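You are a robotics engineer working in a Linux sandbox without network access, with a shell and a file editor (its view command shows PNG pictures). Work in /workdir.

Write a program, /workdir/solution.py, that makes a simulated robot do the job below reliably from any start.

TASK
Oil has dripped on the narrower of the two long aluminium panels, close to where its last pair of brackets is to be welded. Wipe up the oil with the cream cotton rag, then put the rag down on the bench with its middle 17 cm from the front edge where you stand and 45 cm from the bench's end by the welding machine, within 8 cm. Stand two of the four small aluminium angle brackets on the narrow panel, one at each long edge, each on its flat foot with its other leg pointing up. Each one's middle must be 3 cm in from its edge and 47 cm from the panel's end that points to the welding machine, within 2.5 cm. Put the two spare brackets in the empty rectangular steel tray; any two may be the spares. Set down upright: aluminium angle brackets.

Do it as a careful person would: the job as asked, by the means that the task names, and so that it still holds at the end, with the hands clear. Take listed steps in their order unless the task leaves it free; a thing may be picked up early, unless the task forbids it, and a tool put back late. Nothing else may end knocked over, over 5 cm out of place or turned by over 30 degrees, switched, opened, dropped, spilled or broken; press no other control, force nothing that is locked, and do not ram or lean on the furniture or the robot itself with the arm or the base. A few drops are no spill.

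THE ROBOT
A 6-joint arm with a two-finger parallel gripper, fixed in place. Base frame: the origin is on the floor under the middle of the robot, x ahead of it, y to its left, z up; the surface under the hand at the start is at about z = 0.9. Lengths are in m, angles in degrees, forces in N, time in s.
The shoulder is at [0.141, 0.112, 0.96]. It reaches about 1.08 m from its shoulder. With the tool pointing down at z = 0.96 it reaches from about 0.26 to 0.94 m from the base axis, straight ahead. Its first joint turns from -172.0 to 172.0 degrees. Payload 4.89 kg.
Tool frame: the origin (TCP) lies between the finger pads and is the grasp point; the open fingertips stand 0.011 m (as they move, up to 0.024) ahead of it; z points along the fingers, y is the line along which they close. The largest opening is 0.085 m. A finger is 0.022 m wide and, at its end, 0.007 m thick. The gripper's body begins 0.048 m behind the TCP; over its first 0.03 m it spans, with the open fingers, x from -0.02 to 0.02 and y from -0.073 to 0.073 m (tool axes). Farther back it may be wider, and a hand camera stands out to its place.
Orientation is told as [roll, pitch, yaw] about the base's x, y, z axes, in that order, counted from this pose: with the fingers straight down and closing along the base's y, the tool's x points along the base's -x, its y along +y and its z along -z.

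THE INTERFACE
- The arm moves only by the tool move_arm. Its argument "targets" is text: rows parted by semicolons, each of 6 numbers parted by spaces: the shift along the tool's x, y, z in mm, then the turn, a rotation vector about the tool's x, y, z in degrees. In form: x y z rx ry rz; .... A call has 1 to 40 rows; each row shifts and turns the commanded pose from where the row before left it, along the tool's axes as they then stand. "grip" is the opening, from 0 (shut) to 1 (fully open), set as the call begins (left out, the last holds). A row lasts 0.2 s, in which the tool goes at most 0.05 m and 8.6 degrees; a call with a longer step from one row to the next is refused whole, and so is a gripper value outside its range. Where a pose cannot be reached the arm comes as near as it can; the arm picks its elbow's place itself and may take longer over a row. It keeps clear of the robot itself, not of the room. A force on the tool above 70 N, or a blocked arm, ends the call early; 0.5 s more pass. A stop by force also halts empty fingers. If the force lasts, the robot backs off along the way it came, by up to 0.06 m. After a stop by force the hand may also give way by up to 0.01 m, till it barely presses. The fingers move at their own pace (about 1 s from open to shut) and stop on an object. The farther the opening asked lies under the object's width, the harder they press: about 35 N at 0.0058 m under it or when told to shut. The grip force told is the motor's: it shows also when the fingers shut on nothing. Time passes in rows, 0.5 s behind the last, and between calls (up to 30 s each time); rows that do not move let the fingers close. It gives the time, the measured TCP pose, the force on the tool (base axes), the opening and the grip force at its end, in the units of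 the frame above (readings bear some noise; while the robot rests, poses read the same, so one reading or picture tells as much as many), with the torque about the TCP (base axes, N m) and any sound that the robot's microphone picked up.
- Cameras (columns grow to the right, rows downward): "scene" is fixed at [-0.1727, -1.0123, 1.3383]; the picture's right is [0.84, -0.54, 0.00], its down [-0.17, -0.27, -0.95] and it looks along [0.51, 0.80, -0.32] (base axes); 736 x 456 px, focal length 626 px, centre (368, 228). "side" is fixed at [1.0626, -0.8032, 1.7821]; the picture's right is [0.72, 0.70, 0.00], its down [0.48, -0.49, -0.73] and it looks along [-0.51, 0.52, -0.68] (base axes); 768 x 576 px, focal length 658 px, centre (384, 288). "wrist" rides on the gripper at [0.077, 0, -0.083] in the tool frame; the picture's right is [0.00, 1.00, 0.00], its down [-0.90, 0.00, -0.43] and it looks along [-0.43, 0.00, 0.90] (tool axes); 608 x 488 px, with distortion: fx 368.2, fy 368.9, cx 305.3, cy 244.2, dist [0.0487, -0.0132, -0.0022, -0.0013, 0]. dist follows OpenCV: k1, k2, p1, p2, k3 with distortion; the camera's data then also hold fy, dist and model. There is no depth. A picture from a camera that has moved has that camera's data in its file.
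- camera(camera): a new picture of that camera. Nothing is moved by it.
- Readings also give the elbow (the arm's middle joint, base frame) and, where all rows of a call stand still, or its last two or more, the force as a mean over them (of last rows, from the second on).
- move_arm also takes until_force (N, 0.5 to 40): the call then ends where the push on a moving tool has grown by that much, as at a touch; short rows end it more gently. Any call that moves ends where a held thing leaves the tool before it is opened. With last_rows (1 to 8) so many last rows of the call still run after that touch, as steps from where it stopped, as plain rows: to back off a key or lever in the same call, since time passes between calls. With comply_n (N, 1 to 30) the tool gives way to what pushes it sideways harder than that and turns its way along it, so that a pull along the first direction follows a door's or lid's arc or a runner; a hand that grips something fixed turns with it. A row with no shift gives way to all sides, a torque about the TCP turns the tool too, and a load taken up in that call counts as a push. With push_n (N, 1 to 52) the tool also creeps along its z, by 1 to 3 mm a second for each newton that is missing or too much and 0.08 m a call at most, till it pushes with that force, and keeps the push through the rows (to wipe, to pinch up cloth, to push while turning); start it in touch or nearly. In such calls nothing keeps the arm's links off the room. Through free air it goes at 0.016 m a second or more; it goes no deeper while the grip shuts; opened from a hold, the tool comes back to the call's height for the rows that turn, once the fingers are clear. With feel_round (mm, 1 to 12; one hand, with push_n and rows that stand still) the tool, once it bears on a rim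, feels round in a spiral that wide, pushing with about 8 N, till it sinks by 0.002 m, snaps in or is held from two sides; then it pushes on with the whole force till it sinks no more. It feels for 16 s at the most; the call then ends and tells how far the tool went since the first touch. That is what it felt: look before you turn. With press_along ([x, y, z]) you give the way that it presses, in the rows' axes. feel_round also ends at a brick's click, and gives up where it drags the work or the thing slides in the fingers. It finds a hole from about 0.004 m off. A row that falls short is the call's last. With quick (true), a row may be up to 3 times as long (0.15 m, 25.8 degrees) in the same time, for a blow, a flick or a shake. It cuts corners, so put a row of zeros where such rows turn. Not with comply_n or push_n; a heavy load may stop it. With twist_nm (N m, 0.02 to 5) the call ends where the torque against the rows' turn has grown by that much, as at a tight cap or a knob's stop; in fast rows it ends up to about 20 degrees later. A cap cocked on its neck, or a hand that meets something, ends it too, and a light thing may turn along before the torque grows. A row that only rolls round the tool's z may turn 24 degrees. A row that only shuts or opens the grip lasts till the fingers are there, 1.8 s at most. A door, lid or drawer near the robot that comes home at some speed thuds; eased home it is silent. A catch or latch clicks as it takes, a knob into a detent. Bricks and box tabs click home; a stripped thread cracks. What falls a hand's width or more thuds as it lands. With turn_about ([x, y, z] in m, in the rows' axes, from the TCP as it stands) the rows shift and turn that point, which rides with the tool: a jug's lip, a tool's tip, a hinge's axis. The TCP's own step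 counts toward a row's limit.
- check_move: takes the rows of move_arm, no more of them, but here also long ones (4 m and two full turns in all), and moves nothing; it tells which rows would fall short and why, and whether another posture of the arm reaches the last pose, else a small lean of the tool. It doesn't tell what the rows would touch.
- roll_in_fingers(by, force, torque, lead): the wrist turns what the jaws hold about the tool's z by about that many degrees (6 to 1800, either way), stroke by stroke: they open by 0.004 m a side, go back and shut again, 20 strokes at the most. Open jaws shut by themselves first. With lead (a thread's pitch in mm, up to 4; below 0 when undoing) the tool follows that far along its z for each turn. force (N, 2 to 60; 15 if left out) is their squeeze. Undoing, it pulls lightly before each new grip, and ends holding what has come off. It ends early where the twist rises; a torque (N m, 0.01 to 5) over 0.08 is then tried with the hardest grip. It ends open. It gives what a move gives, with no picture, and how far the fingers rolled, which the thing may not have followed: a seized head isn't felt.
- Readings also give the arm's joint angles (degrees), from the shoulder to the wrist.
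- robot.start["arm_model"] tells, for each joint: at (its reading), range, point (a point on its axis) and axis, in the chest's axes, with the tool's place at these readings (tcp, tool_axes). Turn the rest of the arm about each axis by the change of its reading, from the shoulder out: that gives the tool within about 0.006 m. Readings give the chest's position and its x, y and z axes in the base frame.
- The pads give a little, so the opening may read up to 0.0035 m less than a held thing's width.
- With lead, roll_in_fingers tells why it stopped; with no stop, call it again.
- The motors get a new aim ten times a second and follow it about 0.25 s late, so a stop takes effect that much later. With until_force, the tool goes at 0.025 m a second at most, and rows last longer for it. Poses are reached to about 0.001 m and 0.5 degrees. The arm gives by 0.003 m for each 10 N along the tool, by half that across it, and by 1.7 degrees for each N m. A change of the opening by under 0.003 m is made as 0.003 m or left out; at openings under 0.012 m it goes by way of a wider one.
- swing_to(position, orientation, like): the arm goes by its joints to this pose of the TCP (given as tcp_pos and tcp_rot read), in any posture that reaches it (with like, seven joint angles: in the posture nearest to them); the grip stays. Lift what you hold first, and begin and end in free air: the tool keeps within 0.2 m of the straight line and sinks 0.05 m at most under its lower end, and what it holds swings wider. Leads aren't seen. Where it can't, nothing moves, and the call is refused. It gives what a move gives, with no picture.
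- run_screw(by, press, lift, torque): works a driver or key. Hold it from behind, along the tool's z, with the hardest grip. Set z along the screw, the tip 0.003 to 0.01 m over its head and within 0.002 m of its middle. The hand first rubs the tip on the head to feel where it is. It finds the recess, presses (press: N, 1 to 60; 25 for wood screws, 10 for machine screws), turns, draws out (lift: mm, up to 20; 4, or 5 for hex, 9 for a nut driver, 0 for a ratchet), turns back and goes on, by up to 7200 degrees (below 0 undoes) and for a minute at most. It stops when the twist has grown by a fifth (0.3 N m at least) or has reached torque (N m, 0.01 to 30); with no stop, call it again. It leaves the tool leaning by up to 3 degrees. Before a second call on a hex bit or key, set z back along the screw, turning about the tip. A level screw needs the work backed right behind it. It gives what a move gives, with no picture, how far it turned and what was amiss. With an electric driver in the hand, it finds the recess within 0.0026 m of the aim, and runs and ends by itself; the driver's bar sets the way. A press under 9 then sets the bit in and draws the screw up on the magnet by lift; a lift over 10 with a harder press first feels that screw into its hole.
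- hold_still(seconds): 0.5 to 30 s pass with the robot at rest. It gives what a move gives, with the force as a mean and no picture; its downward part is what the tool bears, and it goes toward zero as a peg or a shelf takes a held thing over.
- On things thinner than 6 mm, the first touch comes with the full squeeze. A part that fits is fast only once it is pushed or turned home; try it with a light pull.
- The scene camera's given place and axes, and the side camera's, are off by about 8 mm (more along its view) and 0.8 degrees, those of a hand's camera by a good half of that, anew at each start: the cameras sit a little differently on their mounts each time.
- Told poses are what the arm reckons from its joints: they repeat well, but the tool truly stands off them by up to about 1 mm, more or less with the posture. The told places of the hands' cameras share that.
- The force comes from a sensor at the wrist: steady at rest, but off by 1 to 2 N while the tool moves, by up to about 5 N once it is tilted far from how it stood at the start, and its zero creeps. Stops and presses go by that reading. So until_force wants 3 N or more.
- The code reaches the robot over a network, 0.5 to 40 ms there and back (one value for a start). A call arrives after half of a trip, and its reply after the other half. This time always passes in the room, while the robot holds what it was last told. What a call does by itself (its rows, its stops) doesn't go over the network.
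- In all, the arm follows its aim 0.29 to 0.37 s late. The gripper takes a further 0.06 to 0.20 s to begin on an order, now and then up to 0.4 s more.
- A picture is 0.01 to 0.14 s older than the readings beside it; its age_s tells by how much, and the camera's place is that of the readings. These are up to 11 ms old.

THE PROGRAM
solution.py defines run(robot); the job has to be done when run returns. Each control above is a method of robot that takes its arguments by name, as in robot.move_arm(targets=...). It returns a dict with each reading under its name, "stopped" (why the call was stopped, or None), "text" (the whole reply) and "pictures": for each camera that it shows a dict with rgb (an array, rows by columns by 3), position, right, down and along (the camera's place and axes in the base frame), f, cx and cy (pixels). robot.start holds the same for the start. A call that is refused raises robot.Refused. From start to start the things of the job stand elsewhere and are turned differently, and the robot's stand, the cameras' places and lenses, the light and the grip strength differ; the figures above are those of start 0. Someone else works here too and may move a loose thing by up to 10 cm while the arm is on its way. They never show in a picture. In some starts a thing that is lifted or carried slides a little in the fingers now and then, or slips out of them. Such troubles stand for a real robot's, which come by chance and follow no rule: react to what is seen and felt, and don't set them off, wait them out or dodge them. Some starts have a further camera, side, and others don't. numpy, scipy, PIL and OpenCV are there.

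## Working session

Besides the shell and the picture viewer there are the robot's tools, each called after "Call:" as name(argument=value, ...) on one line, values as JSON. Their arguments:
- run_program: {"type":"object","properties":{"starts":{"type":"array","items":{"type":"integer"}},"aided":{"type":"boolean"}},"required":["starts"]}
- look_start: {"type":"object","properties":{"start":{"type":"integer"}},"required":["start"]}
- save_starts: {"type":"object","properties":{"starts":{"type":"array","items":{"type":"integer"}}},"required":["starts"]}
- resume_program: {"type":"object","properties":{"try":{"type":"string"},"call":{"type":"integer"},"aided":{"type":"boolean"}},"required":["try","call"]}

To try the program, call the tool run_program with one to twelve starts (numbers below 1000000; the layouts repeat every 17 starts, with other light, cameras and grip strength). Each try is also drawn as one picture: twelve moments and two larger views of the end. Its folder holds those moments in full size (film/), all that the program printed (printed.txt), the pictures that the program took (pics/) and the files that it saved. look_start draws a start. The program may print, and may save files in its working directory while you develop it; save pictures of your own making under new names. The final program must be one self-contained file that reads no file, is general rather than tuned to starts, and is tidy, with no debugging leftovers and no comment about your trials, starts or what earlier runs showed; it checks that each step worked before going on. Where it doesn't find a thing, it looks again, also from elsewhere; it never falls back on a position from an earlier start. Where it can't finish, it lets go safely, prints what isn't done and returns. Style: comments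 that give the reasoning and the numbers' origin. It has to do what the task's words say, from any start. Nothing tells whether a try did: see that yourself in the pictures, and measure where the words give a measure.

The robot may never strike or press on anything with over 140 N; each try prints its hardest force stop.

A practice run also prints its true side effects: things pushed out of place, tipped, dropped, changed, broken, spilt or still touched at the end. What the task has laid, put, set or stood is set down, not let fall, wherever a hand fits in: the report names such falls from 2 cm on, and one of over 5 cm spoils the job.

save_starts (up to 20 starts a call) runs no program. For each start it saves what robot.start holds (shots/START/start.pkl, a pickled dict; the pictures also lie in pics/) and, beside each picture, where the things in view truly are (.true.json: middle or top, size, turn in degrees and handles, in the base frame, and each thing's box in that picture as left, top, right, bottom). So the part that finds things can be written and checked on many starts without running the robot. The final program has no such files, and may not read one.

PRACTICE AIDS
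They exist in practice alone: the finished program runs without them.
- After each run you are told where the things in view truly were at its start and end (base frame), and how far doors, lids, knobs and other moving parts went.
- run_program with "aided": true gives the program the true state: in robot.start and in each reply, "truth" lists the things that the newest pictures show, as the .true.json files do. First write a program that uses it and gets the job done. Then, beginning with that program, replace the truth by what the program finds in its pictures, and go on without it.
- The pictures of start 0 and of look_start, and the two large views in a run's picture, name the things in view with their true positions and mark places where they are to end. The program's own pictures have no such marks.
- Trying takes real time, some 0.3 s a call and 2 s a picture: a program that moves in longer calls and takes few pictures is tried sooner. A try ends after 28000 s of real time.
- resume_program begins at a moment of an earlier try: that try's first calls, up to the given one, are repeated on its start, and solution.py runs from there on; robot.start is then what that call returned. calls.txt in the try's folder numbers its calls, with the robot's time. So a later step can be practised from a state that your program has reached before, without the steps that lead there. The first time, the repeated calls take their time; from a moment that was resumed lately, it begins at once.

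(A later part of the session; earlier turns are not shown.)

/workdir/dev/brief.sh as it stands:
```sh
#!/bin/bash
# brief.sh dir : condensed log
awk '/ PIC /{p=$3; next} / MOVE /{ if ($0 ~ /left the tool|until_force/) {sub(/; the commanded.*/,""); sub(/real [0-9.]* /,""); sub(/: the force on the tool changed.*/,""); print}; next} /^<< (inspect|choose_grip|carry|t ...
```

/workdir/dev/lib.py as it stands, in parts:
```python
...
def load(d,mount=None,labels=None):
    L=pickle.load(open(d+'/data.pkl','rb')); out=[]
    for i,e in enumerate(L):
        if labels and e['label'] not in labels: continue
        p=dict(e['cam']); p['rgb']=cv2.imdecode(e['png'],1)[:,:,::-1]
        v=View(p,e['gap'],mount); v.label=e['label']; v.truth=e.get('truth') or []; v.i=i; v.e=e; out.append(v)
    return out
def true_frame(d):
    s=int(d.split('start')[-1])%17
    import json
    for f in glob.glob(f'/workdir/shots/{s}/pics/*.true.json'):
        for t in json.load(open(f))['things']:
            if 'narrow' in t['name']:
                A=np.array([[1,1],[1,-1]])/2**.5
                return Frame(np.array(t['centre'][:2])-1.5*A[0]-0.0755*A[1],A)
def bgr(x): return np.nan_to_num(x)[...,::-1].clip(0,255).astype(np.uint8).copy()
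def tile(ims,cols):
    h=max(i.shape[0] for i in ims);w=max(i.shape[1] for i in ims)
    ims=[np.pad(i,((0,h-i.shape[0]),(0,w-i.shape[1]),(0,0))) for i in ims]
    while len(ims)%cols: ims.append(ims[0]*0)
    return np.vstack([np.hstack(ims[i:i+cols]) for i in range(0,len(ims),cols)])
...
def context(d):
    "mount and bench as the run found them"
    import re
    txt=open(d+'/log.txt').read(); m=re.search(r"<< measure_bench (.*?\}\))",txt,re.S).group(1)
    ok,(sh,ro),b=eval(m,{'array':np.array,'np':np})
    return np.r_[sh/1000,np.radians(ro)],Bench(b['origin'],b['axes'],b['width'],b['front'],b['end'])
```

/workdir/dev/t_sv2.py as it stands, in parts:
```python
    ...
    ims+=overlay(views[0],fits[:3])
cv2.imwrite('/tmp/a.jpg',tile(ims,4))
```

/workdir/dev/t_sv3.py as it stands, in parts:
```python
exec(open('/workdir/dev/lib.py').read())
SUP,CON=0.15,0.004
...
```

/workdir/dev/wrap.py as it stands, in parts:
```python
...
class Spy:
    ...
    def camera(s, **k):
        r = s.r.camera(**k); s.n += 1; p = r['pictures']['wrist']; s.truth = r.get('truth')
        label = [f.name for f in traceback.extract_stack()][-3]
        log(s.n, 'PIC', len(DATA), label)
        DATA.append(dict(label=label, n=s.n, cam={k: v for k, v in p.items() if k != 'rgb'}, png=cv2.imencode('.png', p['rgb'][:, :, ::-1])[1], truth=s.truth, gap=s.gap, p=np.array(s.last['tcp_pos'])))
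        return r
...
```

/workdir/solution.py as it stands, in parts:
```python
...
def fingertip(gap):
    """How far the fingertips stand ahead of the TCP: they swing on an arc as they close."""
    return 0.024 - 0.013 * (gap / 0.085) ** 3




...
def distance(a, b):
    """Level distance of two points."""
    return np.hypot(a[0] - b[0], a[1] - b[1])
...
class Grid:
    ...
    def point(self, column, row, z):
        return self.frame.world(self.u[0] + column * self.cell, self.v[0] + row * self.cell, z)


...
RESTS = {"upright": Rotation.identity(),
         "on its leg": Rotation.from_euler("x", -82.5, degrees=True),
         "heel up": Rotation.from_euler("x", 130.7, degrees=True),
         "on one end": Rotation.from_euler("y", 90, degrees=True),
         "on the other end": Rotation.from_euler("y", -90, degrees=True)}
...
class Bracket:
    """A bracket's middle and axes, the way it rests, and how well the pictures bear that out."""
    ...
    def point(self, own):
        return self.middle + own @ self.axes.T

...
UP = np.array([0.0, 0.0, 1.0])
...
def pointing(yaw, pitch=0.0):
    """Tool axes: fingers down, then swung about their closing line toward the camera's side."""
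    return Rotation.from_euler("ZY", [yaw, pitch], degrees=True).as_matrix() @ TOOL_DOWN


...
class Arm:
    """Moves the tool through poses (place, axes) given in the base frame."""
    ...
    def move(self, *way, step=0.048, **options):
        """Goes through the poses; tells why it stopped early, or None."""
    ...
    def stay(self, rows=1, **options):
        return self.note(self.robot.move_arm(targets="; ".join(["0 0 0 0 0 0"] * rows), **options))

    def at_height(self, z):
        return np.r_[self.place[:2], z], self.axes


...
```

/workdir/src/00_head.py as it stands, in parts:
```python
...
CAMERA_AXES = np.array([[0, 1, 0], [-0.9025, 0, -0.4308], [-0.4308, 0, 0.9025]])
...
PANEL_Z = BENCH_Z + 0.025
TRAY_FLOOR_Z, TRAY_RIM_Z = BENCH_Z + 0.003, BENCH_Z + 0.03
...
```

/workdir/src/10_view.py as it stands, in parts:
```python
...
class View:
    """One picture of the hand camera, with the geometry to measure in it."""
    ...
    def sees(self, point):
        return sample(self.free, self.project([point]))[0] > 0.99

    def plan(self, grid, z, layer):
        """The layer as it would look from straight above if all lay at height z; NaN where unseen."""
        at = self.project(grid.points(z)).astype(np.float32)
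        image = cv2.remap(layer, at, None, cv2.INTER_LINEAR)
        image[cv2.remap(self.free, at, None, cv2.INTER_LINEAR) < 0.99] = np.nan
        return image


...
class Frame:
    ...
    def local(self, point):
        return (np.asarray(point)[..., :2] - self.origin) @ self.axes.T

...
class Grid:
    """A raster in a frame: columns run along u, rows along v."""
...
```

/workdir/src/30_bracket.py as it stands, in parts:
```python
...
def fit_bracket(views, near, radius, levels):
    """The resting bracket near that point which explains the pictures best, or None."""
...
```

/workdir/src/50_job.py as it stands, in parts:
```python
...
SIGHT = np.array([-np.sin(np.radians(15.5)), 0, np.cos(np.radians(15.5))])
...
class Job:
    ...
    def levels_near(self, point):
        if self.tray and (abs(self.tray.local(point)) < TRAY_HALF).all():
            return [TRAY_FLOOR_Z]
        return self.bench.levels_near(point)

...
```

Call:
resume_program(try="runs/010_start17", call=254, aided=true)

```text
start 17: the program ran to its end; ended at 314 s after 21 calls; force stops 0; side effects: bracket tipped; picture: runs/011_start17/film.png
truly, at the start (base frame, m): cotton rag middle [0.306, -0.377, 0.901], its own corners [[0.221, -0.242, 0.901], [0.171, -0.454, 0.901], [0.384, -0.506, 0.901], [0.435, -0.294, 0.901]], 100% lying open; front strip on the welding bench top [0.339, -0.297, 0.9], turned -135.0 degrees; aluminium bracket middle [0.697, -0.021, 0.913], turned -135.0 degrees; narrow aluminium panel middle [1.494, 0.444, 0.913], turned -135.0 degrees; aluminium bracket middle [0.597, -0.107, 0.913], turned -155.0 degrees; aluminium bracket middle [0.552, 0.016, 0.913], turned 154.0 degrees; steel tray top [0.851, 0.068, 0.903], turned 31.0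 degrees; aluminium bracket middle [0.494, -0.177, 0.913], turned -119.0 degrees; steel tray middle [0.851, 0.068, 0.915], turned 31.0 degrees
truly, at the end (base frame, m): cotton rag middle [0.17, -0.509, 0.912], its own corners [[0.164, -0.446, 0.905], [0.12, -0.516, 0.901], [0.152, -0.555, 0.904], [0.203, -0.503, 0.901]], 30% lying open; front strip on the welding bench top [0.339, -0.297, 0.9], turned -135.0 degrees; aluminium bracket middle [0.796, -0.315, 0.938], turned -135.0 degrees; narrow aluminium panel middle [1.494, 0.444, 0.913], turned -135.0 degrees; aluminium bracket middle [0.734, -0.252, 0.938], turned 45.0 degrees; aluminium bracket middle [0.88, 0.088, 0.917], turned 121.0 degrees; steel tray top [0.851, 0.068, 0.903], turned 31.0 degrees; aluminium bracket middle [0.449, -0.197, 0.911], turned 145.0 degrees
open [ 0.4556 -0.1869  0.9283] 0.072 {'name': 'aluminium bracket', 'centre': [0.456, -0.188, 0.911], 'size': [0.05, 0.025, 0.027], 'yaw': 144.0, 'tilt': 82, 'foot_top_z': [0.897, 0.925]}
shut [ 0.4555 -0.187   0.9284] 0.05 {'name': 'aluminium bracket', 'centre': [0.455, -0.187, 0.911], 'size': [0.05, 0.025, 0.027], 'yaw': 145.0, 'tilt': 82, 'foot_top_z': [0.897, 0.925]}
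pitch -25 [ 0.4557 -0.187   0.969 ] 0.05 {'name': 'aluminium bracket', 'centre': [0.456, -0.187, 0.952], 'size': [0.05, 0.025, 0.027], 'yaw': 145.0, 'tilt': 82, 'foot_top_z': [0.937, 0.966]}
pitch 0 [ 0.4611 -0.18    0.9723] 0.05 {'name': 'aluminium bracket', 'centre': [0.457, -0.186, 0.957], 'size': [0.05, 0.025, 0.027], 'yaw': 145.0, 'tilt': 58, 'foot_top_z': [0.939, 0.975]}
pitch 25 [ 0.4663 -0.1717  0.9687] 0.05 {'name': 'aluminium bracket', 'centre': [0.459, -0.183, 0.958], 'size': [0.05, 0.025, 0.027], 'yaw': 145.0, 'tilt': 32, 'foot_top_z': [0.94, 0.976]}
pitch 50 [ 0.4699 -0.1664  0.964 ] 0.05 {'name': 'aluminium bracket', 'centre': [0.461, -0.18, 0.96], 'size': [0.05, 0.025, 0.027], 'yaw': 145.0, 'tilt': 8, 'foot_top_z': [0.945, 0.975]}
low [ 0.4696 -0.1659  0.9278] 0.05 {'name': 'aluminium bracket', 'centre': [0.46, -0.18, 0.924], 'size': [0.05, 0.025, 0.027], 'yaw': 145.0, 'tilt': 8, 'foot_top_z': [0.909, 0.939]}
stopped in row 1: the force on the tool changed by as much as was asked; the commanded pose now lies on the row's line, as far along as the tool got
touch [ 0.4698 -0.1664  0.9221] 0.05 {'name': 'aluminium bracket', 'centre': [0.46, -0.18, 0.918], 'size': [0.05, 0.025, 0.027], 'yaw': 145.0, 'tilt': 8, 'foot_top_z': [0.903, 0.933]}
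open [ 0.4698 -0.1664  0.9221] 0.072 {'name': 'aluminium bracket', 'centre': [0.449, -0.197, 0.911], 'size': [0.05, 0.025, 0.027], 'yaw': 145.0, 'tilt': 82, 'foot_top_z': [0.897, 0.925]}
up [ 0.4694 -0.1664  0.95  ] 0.072 {'name': 'aluminium bracket', 'centre': [0.449, -0.197, 0.911], 'size': [0.05, 0.025, 0.027], 'yaw': 145.0, 'tilt': 82, 'foot_top_z': [0.897, 0.925]}
up [ 0.4697 -0.1661  1.0003] 0.072 {'name': 'aluminium bracket', 'centre': [0.449, -0.197, 0.911], 'size': [0.05, 0.025, 0.027], 'yaw': 145.0, 'tilt': 82, 'foot_top_z': [0.897, 0.925]}
real 38
```

```bash
cd /workdir; cat > dev/x_right.py <<'EOF'

def experiment(robot):
    arm = Arm(robot); here = arm.place.copy()
    def snap():
        r = robot.camera(camera='wrist')
        return min([t for t in r['truth'] if 'bracket' in t['name']], key=lambda t: distance(t['centre'], here))
    def state():
        arm.move(arm.at_height(1.0)); T = snap()
        rest = {0: 'upright', 82: 'on its leg', 83: 'on its leg', 130: 'heel up', 131: 'heel up'}[T['tilt']]
        return Bracket(T['centre'], (Rotation.from_euler('z', T['yaw'], degrees=True) * RESTS[rest]).as_matrix(), rest)
    def tilt(tip, yaw, before, after, gentle, hover=0):
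        pose = lambda p, a: (p - fingertip(0.05) * pointing(yaw, a)[:, 2], pointing(yaw, a))
        arm.move(pose(tip + 0.05 * UP, before), pose(tip + 0.015 * UP, before), grip=0.85)
        if arm.move(pose(tip, before), until_force=4): arm.move(arm.at_height(arm.place[2] + 0.001))
        arm.stay(grip=0)
        up = np.r_[here[:2], 0.94]
        arm.move(pose(np.r_[tip[:2], 0.94], before), pose(up, after), step=0.025)
        arm.move(arm.at_height(0.9), until_force=3)
        if hover: arm.move(arm.at_height(arm.place[2] + hover))
        T = snap()
        if gentle: arm.stay(grip=(arm.gap + 0.004) / 0.085)
        arm.stay(grip=0.85)
        return T['tilt'], T['foot_top_z'][0], arm.gap
    for y, z, before, after, gentle in [(0.0015, -0.0095, -35, 50, 0), (0.0015, -0.007, -35, 50, 0), (0.0015, -0.0095, -25, 50, 1), (0.0015, -0.007, -25, 50, 0),
                                        (0.001, -0.008, -40, 55, 0), (0.001, -0.006, -40, 45, 1), (0.001, -0.007, -40, 50, 1), (0.001, -0.007, -30, 40, 1)]:
        b = state()
        if b.rest == 'upright':
            print('  knock', tilt(b.point([0, 0.003, -0.008]), b.facing + 180, 20, -25, 0)); b = state()
        if b.rest != 'on its leg': print('  is', b.rest); continue
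        print((y, z, before, after, gentle), tilt(b.point([0, y, z]), b.facing + 180, before, after, gentle), state().rest)
EOF
cat src/*.py dev/x_right.py dev/wrap.py > solution.py
```

```text
(no output)
```

Call:
resume_program(try="runs/010_start17", call=254, aided=true)

```text
start 17: the program ran to its end; ended at 484 s after 146 calls; force stops 0; side effects: none; picture: runs/012_start17/film.png
truly, at the start (base frame, m): cotton rag middle [0.306, -0.377, 0.901], its own corners [[0.221, -0.242, 0.901], [0.171, -0.454, 0.901], [0.384, -0.506, 0.901], [0.435, -0.294, 0.901]], 100% lying open; front strip on the welding bench top [0.339, -0.297, 0.9], turned -135.0 degrees; aluminium bracket middle [0.697, -0.021, 0.913], turned -135.0 degrees; narrow aluminium panel middle [1.494, 0.444, 0.913], turned -135.0 degrees; aluminium bracket middle [0.597, -0.107, 0.913], turned -155.0 degrees; aluminium bracket middle [0.552, 0.016, 0.913], turned 154.0 degrees; steel tray top [0.851, 0.068, 0.903], turned 31.0 degrees; aluminium bracket middle [0.494, -0.177, 0.913], turned -119.0 degrees; steel tray middle [0.851, 0.068, 0.915], turned 31.0 degrees
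truly, at the end (base frame, m): cotton rag middle [0.17, -0.509, 0.912], its own corners [[0.164, -0.446, 0.905], [0.12, -0.516, 0.901], [0.152, -0.555, 0.904], [0.203, -0.503, 0.901]], 30% lying open; front strip on the welding bench top [0.339, -0.297, 0.9], turned -135.0 degrees; aluminium bracket middle [0.796, -0.315, 0.938], turned -135.0 degrees; narrow aluminium panel middle [1.494, 0.444, 0.913], turned -135.0 degrees; aluminium bracket middle [0.734, -0.252, 0.938], turned 45.0 degrees; aluminium bracket middle [0.88, 0.088, 0.917], turned 121.0 degrees; steel tray top [0.851, 0.068, 0.903], turned 31.0 degrees; aluminium bracket middle [0.458, -0.185, 0.913], turned 146.0 degrees
(0.0015, -0.0095, -35, 50, 0) (3, 0.903, 0.072) upright
  knock (45, 0.897, 0.0728)
(0.0015, -0.007, -35, 50, 0) (3, 0.901, 0.072) upright
  knock (50, 0.897, 0.0728)
(0.0015, -0.0095, -25, 50, 1) (8, 0.903, 0.0728) on its leg
(0.0015, -0.007, -25, 50, 0) (8, 0.9, 0.0728) upright
  knock (45, 0.897, 0.0728)
(0.001, -0.008, -40, 55, 0) (9, 0.902, 0.0728) upright
  knock (45, 0.897, 0.072)
(0.001, -0.006, -40, 45, 1) (3, 0.9, 0.072) upright
  knock (45, 0.897, 0.0728)
(0.001, -0.007, -40, 50, 1) (7, 0.9, 0.072) upright
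  knock (39, 0.898, 0.072)
(0.001, -0.007, -30, 40, 1) (12, 0.899, 0.0728) upright
real 364
```

```bash
cd /workdir; cat > dev/moves.py <<'EOF'
import sys,pickle,numpy as np
for d in sys.argv[1:]:
    L=pickle.load(open(d+'/data.pkl','rb')); last={}; print(d)
    for i,e in enumerate(L):
        for t in e['truth'] or []:
            if 'bracket' in t['name'] or 'centre' not in t: continue
            k=t['name']; c=np.array(t['centre'])
            if k in last and np.linalg.norm(c-last[k][0])>0.004 and np.linalg.norm(c-last[k][0])<0.4: print('  ',k,last[k][0],'pic',last[k][1],'->',c,'pic',i,e['label'])
            last[k]=(c,i)
EOF
python dev/moves.py runs/010_start*; for s in 23 25; do dev/brief.sh runs/010_start$s | sed -n 3,18p; done; dev/brief.sh runs/010_start18 | tail -28
```

```text
runs/010_start17
   cotton rag [ 0.306 -0.377  0.901] pic 14 -> [ 0.17  -0.509  0.912] pic 15 look_for_oil
runs/010_start18
   cotton rag [ 0.306 -0.377  0.901] pic 14 -> [ 0.16  -0.519  0.913] pic 15 look_for_oil
   steel tray [0.687 0.079 0.915] pic 33 -> [0.708 0.098 0.915] pic 34 measure
runs/010_start20
   cotton rag [ 0.306 -0.377  0.901] pic 14 -> [ 0.152 -0.525  0.912] pic 15 look_for_oil
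runs/010_start21
   cotton rag [ 0.27  -0.342  0.901] pic 14 -> [ 0.114 -0.489  0.912] pic 15 look_for_oil
runs/010_start22
   cotton rag [ 0.306 -0.377  0.901] pic 14 -> [ 0.161 -0.518  0.911] pic 15 look_for_oil
runs/010_start23
   cotton rag [ 0.377 -0.377  0.901] pic 14 -> [ 0.221 -0.532  0.913] pic 15 look_for_oil
   cotton rag [ 0.221 -0.532  0.913] pic 17 -> [ 0.22  -0.501  0.912] pic 18 look_for_oil
runs/010_start24
   cotton rag [ 0.306 -0.448  0.901] pic 14 -> [ 0.145 -0.6    0.912] pic 15 look_for_oil
runs/010_start25
   cotton rag [ 0.377 -0.377  0.901] pic 14 -> [ 0.255 -0.494  0.914] pic 15 look_for_oil
   cotton rag [ 0.255 -0.494  0.914] pic 18 -> [ 0.264 -0.544  0.914] pic 19 look_for_oil
runs/010_start26
   cotton rag [ 0.27  -0.342  0.901] pic 14 -> [ 0.108 -0.496  0.912] pic 15 look_for_oil
runs/010_start27
   cotton rag [ 0.341 -0.412  0.901] pic 14 -> [ 0.19  -0.556  0.913] pic 15 look_for_oil
runs/010_start28
   cotton rag [ 0.27  -0.412  0.901] pic 14 -> [ 0.16  -0.524  0.91 ] pic 15 look_for_oil
runs/010_start29
   cotton rag [ 0.306 -0.306  0.901] pic 14 -> [ 0.147 -0.453  0.911] pic 15 look_for_oil
p13 << look_for_oil (3384, (array([0.298, 0.04 ]), array([0.362, 0.104])))
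p14 << look_for_rag [array([ 0.08 , -0.186]), array([ 0.08 , -0.184])]
58 MOVE 2 {'until_force': 4} t 52.1 [0.3773, -0.3787, 0.9203] [0.0, 0.0, -44.9] F [-0.5, 0.1, 1.6] gap 0.0595 0.2 stopped in row 2
63 MOVE 1 {'until_force': 4} t 63.2 [0.6687, -0.4047, 0.9527] [-0.2, 0.1, -44.9] F [-0.1, -0.1, 2.9] gap 0.0019 26.6 stopped in row 1
67 MOVE 1 {'until_force': 4} t 77.5 [0.2322, -0.5153, 0.9281] [-0.2, 0.1, -44.9] F [0.0, 0.0, 3.2] gap 0.0019 26.7 stopped in row 1
p16 << look_for_oil (836, (array([0.3  , 0.082]), array([0.358, 0.1  ])))
p17 << look_for_rag [array([-0.138, -0.189]), array([-0.145, -0.16 ])]
83 MOVE 2 {'until_force': 4} t 97.0 [0.2355, -0.5541, 0.9234] [0.0, 0.1, -45.0] F [0.4, -0.1, 3.1] gap 0.0595 0.4 stopped in row 2
88 MOVE 1 {'until_force': 4} t 108.5 [0.7004, -0.4305, 0.9557] [0.1, 0.2, -45.1] F [0.2, -0.2, 2.6] gap 0.0064 21.5 stopped in row 1
92 MOVE 1 {'until_force': 4} t 119.7 [0.2341, -0.5174, 0.9305] [0.1, 0.2, -45.2] F [0.0, 0.3, 2.9] gap 0.0064 21.9 stopped in row 1
p19 << look_for_oil (0, 0)
p21 << look_for_rag [array([-0.114, -0.215]), array([-0.097, -0.253])]
p26 << survey 
p26      upright uv [ 0.452 -0.26 ] z 0.913 face 121 sup 0.79 con 0.040 | truth tilt 0 yaw 31.0 (31) err [-0.2  1.1  0.5]
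p26      upright uv [ 0.573 -0.129] z 0.913 face -45 sup 0.75 con 0.036 | truth tilt 0 yaw -135.0 (-135) err [-0.2  0.4  0.5]
p26      upright uv [ 0.343 -0.31 ] z 0.913 face -48 sup 0.72 con 0.050 | truth tilt 0 yaw -138.0 (-138) err [1.4 0.7 0.5]
p13 << look_for_oil (3376, (array([0.298, 0.04 ]), array([0.362, 0.106])))
p14 << look_for_rag [array([ 0.08 , -0.186]), array([ 0.08 , -0.184])]
58 MOVE 2 {'until_force': 4} t 49.8 [0.3776, -0.3789, 0.9199] [-0.1, 0.2, -44.6] F [0.4, 0.1, 1.7] gap 0.0597 0.3 stopped in row 2
63 MOVE 1 {'until_force': 4} t 60.5 [0.6679, -0.4041, 0.9517] [-0.1, 0.2, -44.6] F [0.5, -0.2, 1.5] gap 0.002 19.8 stopped in row 1
67 MOVE 1 {'until_force': 4} t 74.5 [0.2337, -0.5171, 0.9289] [-0.1, 0.2, -44.6] F [-0.1, -0.2, 2.5] gap 0.002 19.3 stopped in row 1
p16 << look_for_oil (0, 0)
p18 << look_for_rag [array([-0.091, -0.233]), array([-0.094, -0.232])]
86 MOVE 2 {'until_force': 4} t 93.8 [0.2201, -0.468, 0.9216] [0.5, 0.2, -45.4] F [0.4, -0.1, 2.9] gap 0.06 0.1 stopped in row 2
91 MOVE 1 {'until_force': 4} t 103.4 [0.2355, -0.5182, 0.9277] [0.2, 0.2, -45.2] F [0.1, -0.3, 2.7] gap 0.0068 17.5 stopped in row 1
p20 << look_for_oil (0, 0)
p21 << look_for_rag [array([-0.114, -0.196]), array([-0.112, -0.196])]
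p26 << survey 
p26      upright uv [ 0.486 -0.202] z 0.913 face -45 sup 0.80 con 0.043 | truth tilt 0 yaw -135.0 (-135) err [-0.8 -1.2  0.5]
p26      upright uv [ 0.456 -0.248] z 0.913 face -46 sup 0.79 con 0.064 | truth tilt 0 yaw -137.0 (-136) err [-0.6 -0.9  0.5]
p26      upright uv [ 0.413 -0.308] z 0.913 face 140 sup 0.78 con 0.070 | truth tilt 0 yaw 50.0 (50) err [-0.3 -0.8  0.5]
p26      upright uv [ 0.389 -0.159] z 0.913 face -66 sup 0.73 con 0.035 | truth tilt 0 yaw -155.0 (-156) err [-1.  -0.5  0.5]
p22      upright uv [ 0.503 -0.1  ] z 0.913 face -45 sup 0.71 con 0.041 | truth tilt 0 yaw -135.0 (-135) err [0.1 0.1 0.5]
p22      tray (array([0.687, 0.08 ]), -55)
p24 << measure upright uv [ 0.503 -0.099] z 0.913 face -45 sup 0.81 con 0.030 | truth tilt 0 yaw -135.0 (-135) err [ 0.9 -0.7  0.5]
102 MOVE 1 {'until_force': 4} t 114.2 [0.6725, -0.147, 0.9324] [0.0, 0.1, 45.1] F [-0.1, -0.4, -0.2] gap 0.0281 0.0  
p24 << grasp True
106 MOVE 1 {'until_force': 3} t 120.8 [0.8028, -0.3226, 0.9584] [0.0, 0.1, 45.1] F [0.0, 0.1, 1.0] gap 0.0056 23.3 stopped in row 1
p26 << measure upright uv [0.471 0.119] z 0.939 face -45 sup 0.64 con 0.011 | truth tilt 0 yaw -135.0 (-135) err [ 0.9 -0.4  0.5]
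p28 << measure upright uv [ 0.416 -0.229] z 0.913 face -66 sup 0.80 con 0.030 | truth tilt 0 yaw -155.0 (-156) err [ 0.8 -0.7  0.5]
123 MOVE 1 {'until_force': 4} t 139.0 [0.5161, -0.1189, 0.933] [-0.2, -0.3, 24.5] F [-0.3, -0.5, 0.0] gap 0.0284 0.0  
p28 << grasp True
127 MOVE 1 {'until_force': 3} t 145.3 [0.7402, -0.262, 0.9615] [-0.1, -0.1, 44.8] F [-0.3, -0.4, 0.0] gap 0.0056 22.5 stopped in row 1
p30 << measure upright uv [0.469 0.032] z 0.939 face -45 sup 0.69 con 0.011 | truth tilt 0 yaw -135.0 (-135) err [ 1.2 -1.   0.5]
p33 << measure upright uv [ 0.532 -0.283] z 0.913 face 50 sup 0.73 con 0.031 | truth tilt 0 yaw -39.0 (-40) err [ 1.  -0.6  0.5]
147 MOVE 1 {'until_force': 4} t 166.0 [0.5621, 0.0178, 0.9333] [0.0, 0.2, -39.8] F [0.0, -0.3, -0.4] gap 0.0284 0.1  
p33 << grasp True
151 MOVE 2 {'until_force': 3} t 173.2 [0.7026, 0.0599, 0.9519] [-0.5, -0.2, 35.0] F [0.2, -0.1, 0.4] gap 0.0059 23.6 stopped in row 2
p35 << measure upright uv [ 0.667 -0.204] z 0.916 face 125 sup 0.62 con 0.024 | truth tilt 0 yaw 35.0 (35) err [ 1.6 -0.6 -0.5]
p38 << measure upright uv [ 0.409 -0.304] z 0.913 face -152 sup 0.70 con 0.031 | truth tilt 0 yaw 118.0 (118) err [0.6 0.  0.5]
171 MOVE 1 {'until_force': 4} t 194.0 [0.4456, -0.0654, 0.9328] [0.2, 0.0, -61.7] F [-0.2, 0.1, -0.4] gap 0.0275 0.0  
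p38 << grasp True
175 MOVE 2 {'until_force': 3} t 202.6 [0.7, 0.1087, 0.9373] [0.2, 0.2, 41.1] F [0.6, 0.0, 0.3] gap 0.0056 23.2 stopped in row 2
p40 << measure upright uv [ 0.704 -0.259] z 0.916 face -49 sup 0.72 con 0.027 | truth tilt 0 yaw -139.0 (-139) err [ 1.7 -0.3 -0.5]
p51 << survey 
p51      upright uv [0.469 0.032] z 0.939 face -45 sup 0.69 con 0.011 | truth tilt 0 yaw -135.0 (-135) err [ 1.2 -1.   0.5]
p51      upright uv [ 0.667 -0.204] z 0.916 face 125 sup 0.62 con 0.024 | truth tilt 0 yaw 35.0 (35) err [ 1.6 -0.6 -0.5]
p51      upright uv [ 0.704 -0.259] z 0.916 face -49 sup 0.72 con 0.027 | truth tilt 0 yaw -139.0 (-139) err [ 1.7 -0.3 -0.5]
p51      upright uv [0.471 0.119] z 0.939 face -45 sup 0.64 con 0.011 | truth tilt 0 yaw -135.0 (-135) err [ 0.9 -0.4  0.5]
p51      tray (array([0.709, 0.099]), -49)
```

```bash
cd /workdir; cat > dev/oilplan.py <<'EOF'
exec(open('/workdir/dev/lib.py').read())
rows=[]
for d in sys.argv[1:]:
    mount,b=context(d); V=load(d,mount,['look_for_oil']); g=Grid(b,(0.2,0.46),(-0.005,0.155),0.001); ims=[]
    for v in V[:1]+V[-2:]:
        p=v.plan(g,PANEL_Z,v.rgb); m=np.nanmedian(p.reshape(-1,3),axis=0)
        im=bgr((p/m-1)*400+150); cv2.putText(im,d.split('start')[-1],(3,14),0,0.5,(0,0,255),1); ims.append(im)
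    rows.append(np.hstack(ims))
cv2.imwrite('/tmp/a.jpg',tile(rows,2))
EOF
python dev/oilplan.py runs/010_start*
```

```text
(no output)
```

View /tmp/a.jpg

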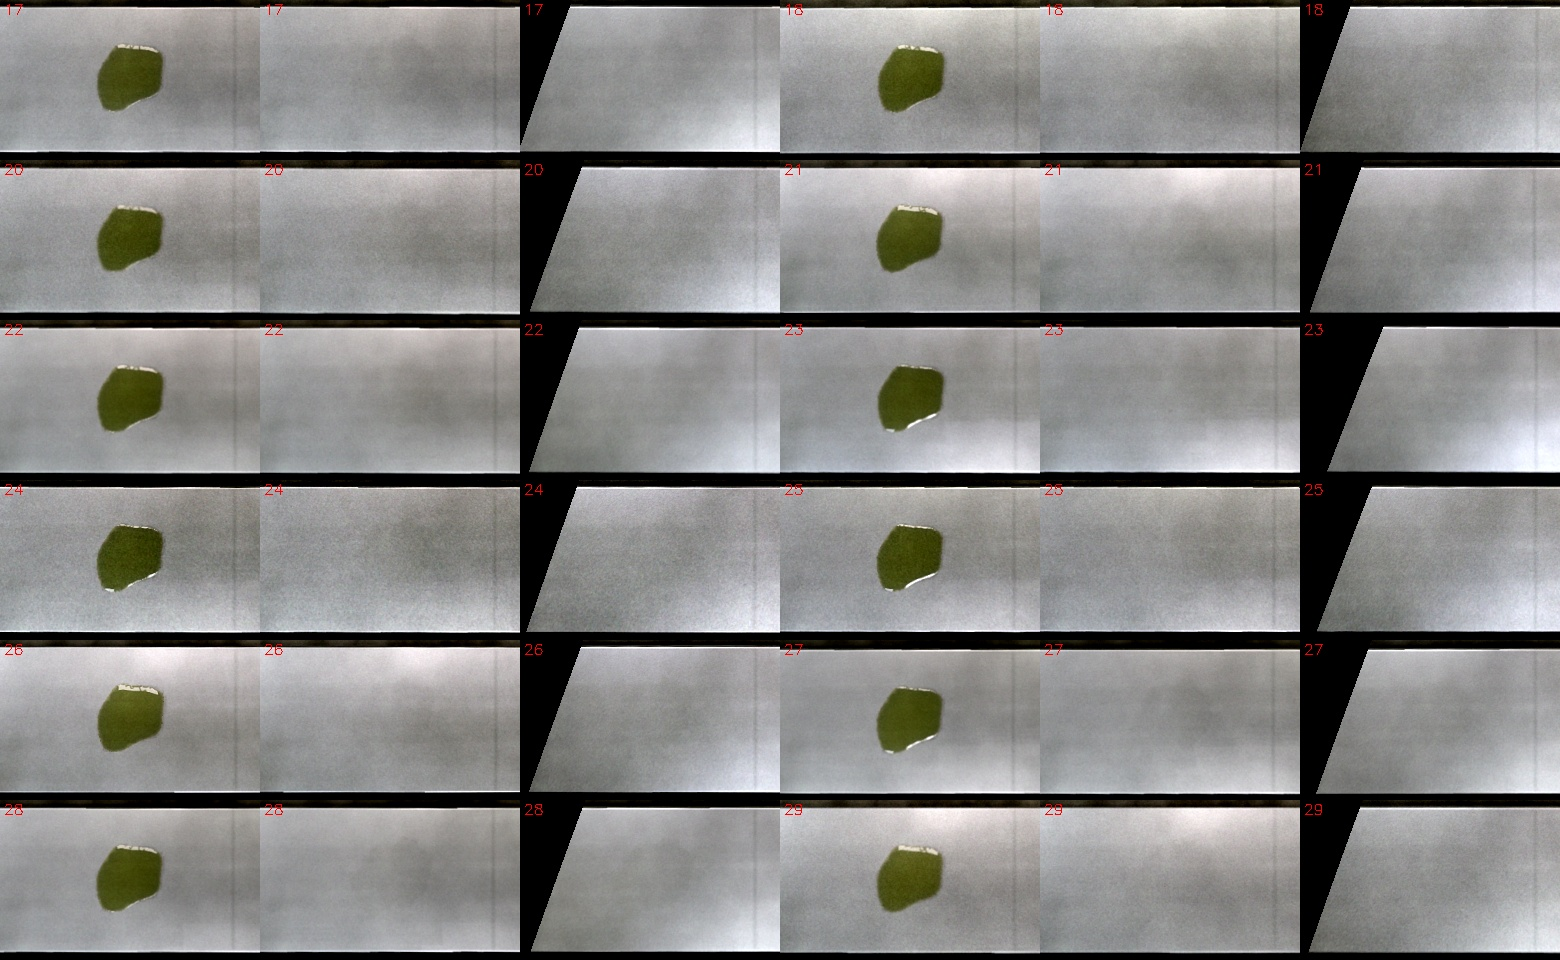

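```bash
cd /workdir; cat > /tmp/t.py <<'EOF'
exec(open('/workdir/dev/lib.py').read())
d='/workdir/runs/010_start23'; mount,b=context(d); V=load(d,mount,['look_for_oil']); g=Grid(b,(0.26,0.42),(-0.005,0.155),0.0004); ims=[]
for v in V[2:4]:
    p=v.plan(g,PANEL_Z,v.rgb); m=np.nanmedian(p.reshape(-1,3),axis=0); ims.append(bgr((p/m-1)*400+150))
for f in ['004_start0/pics/030','005_start0/pics/048','005_start0/pics/050','005_start0/pics/059','005_start0/pics/061','005_start0/pics/063']:
    import json
    p=json.load(open('/workdir/runs/%s_wrist.json'%f)); p['rgb']=cv2.imread('/workdir/runs/%s_wrist.png'%f)[...,::-1]; v=View(p,0.085); T=true_frame('start0'); g=Grid(T,(0.26,0.42),(-0.005,0.155),0.0004)
    v.free[:]=1; p=v.plan(g,PANEL_Z,v.rgb); m=np.nanmedian(p.reshape(-1,3),axis=0); ims.append(bgr((p/m-1)*400+150))
cv2.imwrite('/tmp/a.jpg',tile(ims,4))
EOF
python /tmp/t.py; grep -E '^6[2-8] ' runs/010_start23/log.txt | cut -c1-160
```

```text
62 MOVE 12 {} t 61.3 real 22.2 [0.6687, -0.4046, 0.9746] [-0.1, 0.1, -44.9] F [0.2, -0.4, 0.4] gap 0.0019 27.0  
63 MOVE 1 {'until_force': 4} t 63.2 real 18.6 [0.6687, -0.4047, 0.9527] [-0.2, 0.1, -44.9] F [-0.1, -0.1, 2.9] gap 0.0019 26.6 stopped in row 1: the force on th
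64 MOVE 35 {'push_n': 8} t 70.9 real 83.5 [0.7151, -0.4477, 0.9525] [0.0, 0.0, -44.8] F [1.0, 1.2, 6.1] gap 0.0019 26.4  
66 MOVE 20 {} t 75.7 real 30.1 [0.2326, -0.5147, 0.9483] [-0.2, 0.1, -44.9] F [0.2, -0.4, 0.6] gap 0.0019 26.3  
67 MOVE 1 {'until_force': 4} t 77.5 real 10.7 [0.2322, -0.5153, 0.9281] [-0.2, 0.1, -44.9] F [0.0, 0.0, 3.2] gap 0.0019 26.7 stopped in row 1: the force on the 
68 MOVE 1 {'grip': 0.59} t 79.2 real 11.4 [0.2324, -0.5151, 0.928] [-0.2, 0.1, -44.9] F [0.2, -0.3, 0.5] gap 0.0496 0.1  
```

View /tmp/a.jpg

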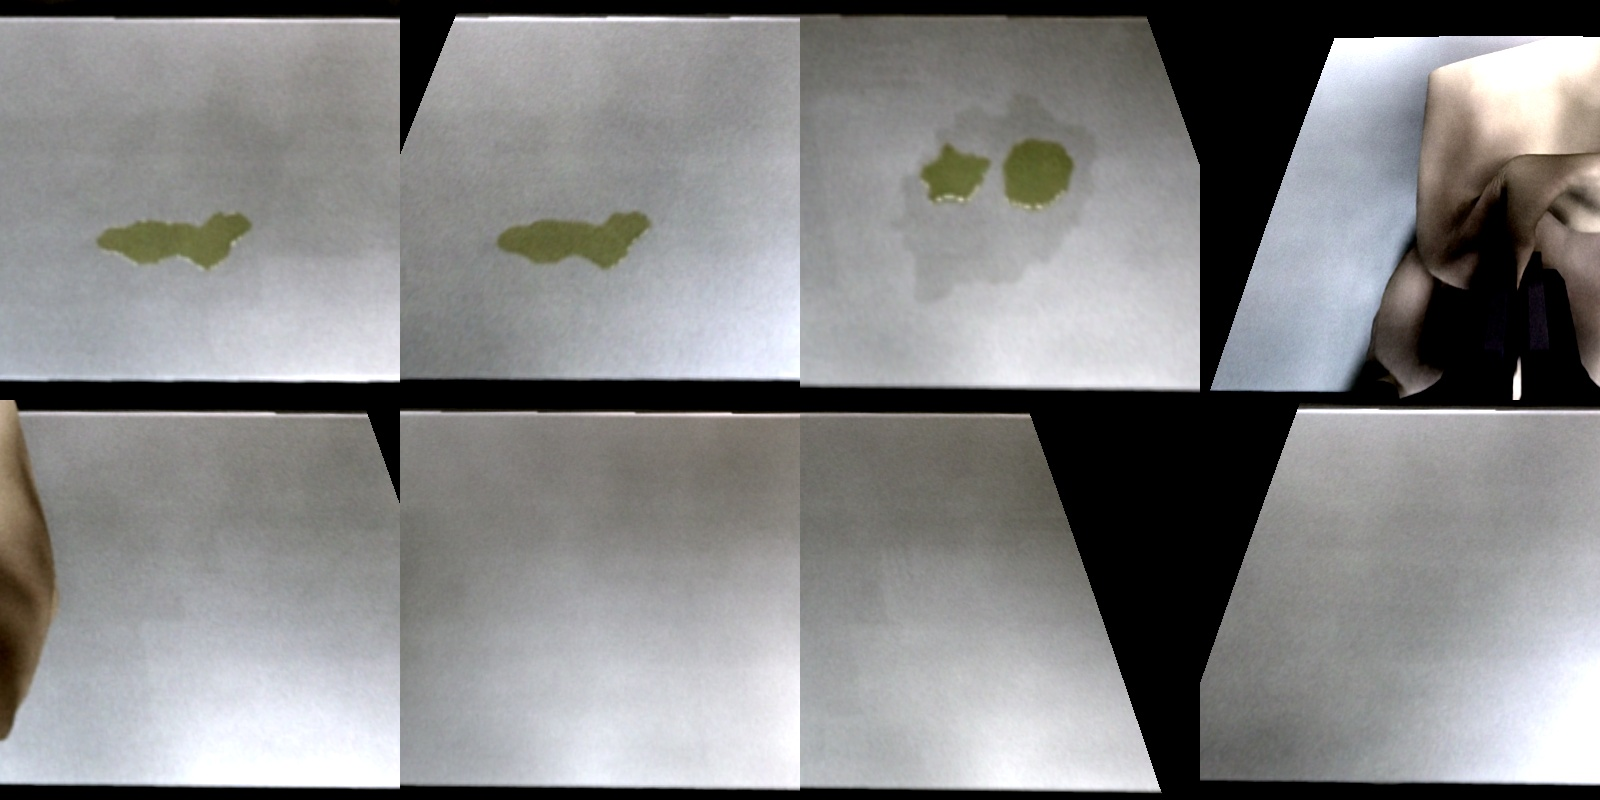

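```bash
cd /workdir; cat > dev/t_close.py <<'EOF'
exec(open('/workdir/dev/lib.py').read())
Bracket.plausible=property(lambda s:True)
rng=np.random.default_rng(0); out=[]
for d in sorted(glob.glob('/workdir/runs/010*'))[int(sys.argv[1])::2]:
    mount,b=context(d); L=pickle.load(open(d+'/data.pkl','rb')); idx=[i for i,e in enumerate(L) if e['label']=='measure']
    pairs=list(zip(idx[::2],idx[1::2]))
    if len(pairs)>14: pairs=[pairs[i] for i in sorted(rng.choice(len(pairs),14,replace=False))]
    for pr in pairs:
        V=[]
        for i in pr:
            p=dict(L[i]['cam']); p['rgb']=cv2.imdecode(L[i]['png'],1)[:,:,::-1]; V.append(View(p,L[i]['gap'],mount))
        T=[t for i in pr for t in L[i]['truth'] if 'bracket' in t['name']]
        v=V[1]; sight=SIGHT@CAMERA_AXES.T; aim=v.told_place+0.22*sight@v.told_axes
        for k in range(2):
            near=aim+(np.r_[rng.uniform(-.07,.07,2),0] if k else 0)
            if not all(v.sees(near) for v in V): continue
            dmin=min([distance(t['centre'],near) for t in T]+[1])
            if 0.02<dmin<0.065: continue
            lv=b.levels_near(near) if aim[2]>0.9165 or aim[2]<0.915 else [TRAY_FLOOR_Z]
            f=fit_bracket(V,near,0.027,lv)
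            t=min(T,key=lambda t:np.linalg.norm(t['centre']-f.middle)) if T else None
            kind='none' if dmin>0.06 else 'ok' if np.linalg.norm(t['centre']-f.middle)<0.004 and (t['tilt']==0)==(f.rest=='upright') else 'WRONG'
            out.append((kind,'panel' if f.bottom>0.92 else 'bench',f.support,f.contrast))
            if kind=='WRONG' or kind=='none' and f.support>0.3: print(d[-7:],pr,kind,f.rest,b.local(f.middle).round(3),'%.2f %.3f'%(f.support,f.contrast),t and t['tilt'])
for k in sorted({o[:2] for o in out}):
    x=np.array([o[2:] for o in out if o[:2]==k]); print(k,len(x),np.percentile(x,[0,5,50,95,100],axis=0).T.round(3).tolist())
EOF
(python dev/t_close.py 0 > /tmp/o0 & python dev/t_close.py 1 > /tmp/o1; wait); cat /tmp/o0 /tmp/o1
```

```text
start22 (34, 35) none upright [ 0.889 -0.143] 0.31 -0.020 0
start24 (45, 46) none on one end [ 0.779 -0.33 ] 0.37 -0.001 0
start26 (23, 24) none upright [ 0.876 -0.252] 0.31 -0.001 0
start26 (25, 26) none heel up [-0.14  -0.139] 0.32 0.005 0
start26 (48, 49) none on its leg [ 0.887 -0.301] 0.34 -0.004 0
start26 (53, 54) none on one end [ 0.687 -0.255] 0.35 -0.004 0
('none', 'bench') 30 [[0.017, 0.028, 0.136, 0.341, 0.368], [-0.02, -0.004, -0.0, 0.004, 0.006]]
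('ok', 'bench') 70 [[0.527, 0.604, 0.668, 0.792, 0.81], [0.023, 0.025, 0.03, 0.037, 0.042]]
('ok', 'panel') 6 [[0.568, 0.576, 0.621, 0.654, 0.659], [0.016, 0.017, 0.02, 0.02, 0.02]]
start18 (34, 35) none on its leg [ 0.654 -0.133] 0.43 -0.011 0
start27 (23, 24) none heel up [ 0.631 -0.194] 0.33 -0.009 0
start29 (34, 35) none on its leg [ 0.798 -0.058] 0.33 -0.007 0
('none', 'bench') 14 [[0.031, 0.05, 0.204, 0.368, 0.433], [-0.015, -0.012, -0.0, 0.002, 0.003]]
('none', 'panel') 1 [[0.171, 0.171, 0.171, 0.171, 0.171], [-0.0, -0.0, -0.0, -0.0, -0.0]]
('ok', 'bench') 43 [[0.528, 0.582, 0.729, 0.791, 0.811], [0.017, 0.021, 0.03, 0.036, 0.036]]
('ok', 'panel') 12 [[0.524, 0.546, 0.615, 0.694, 0.7], [0.008, 0.008, 0.017, 0.018, 0.019]]
```

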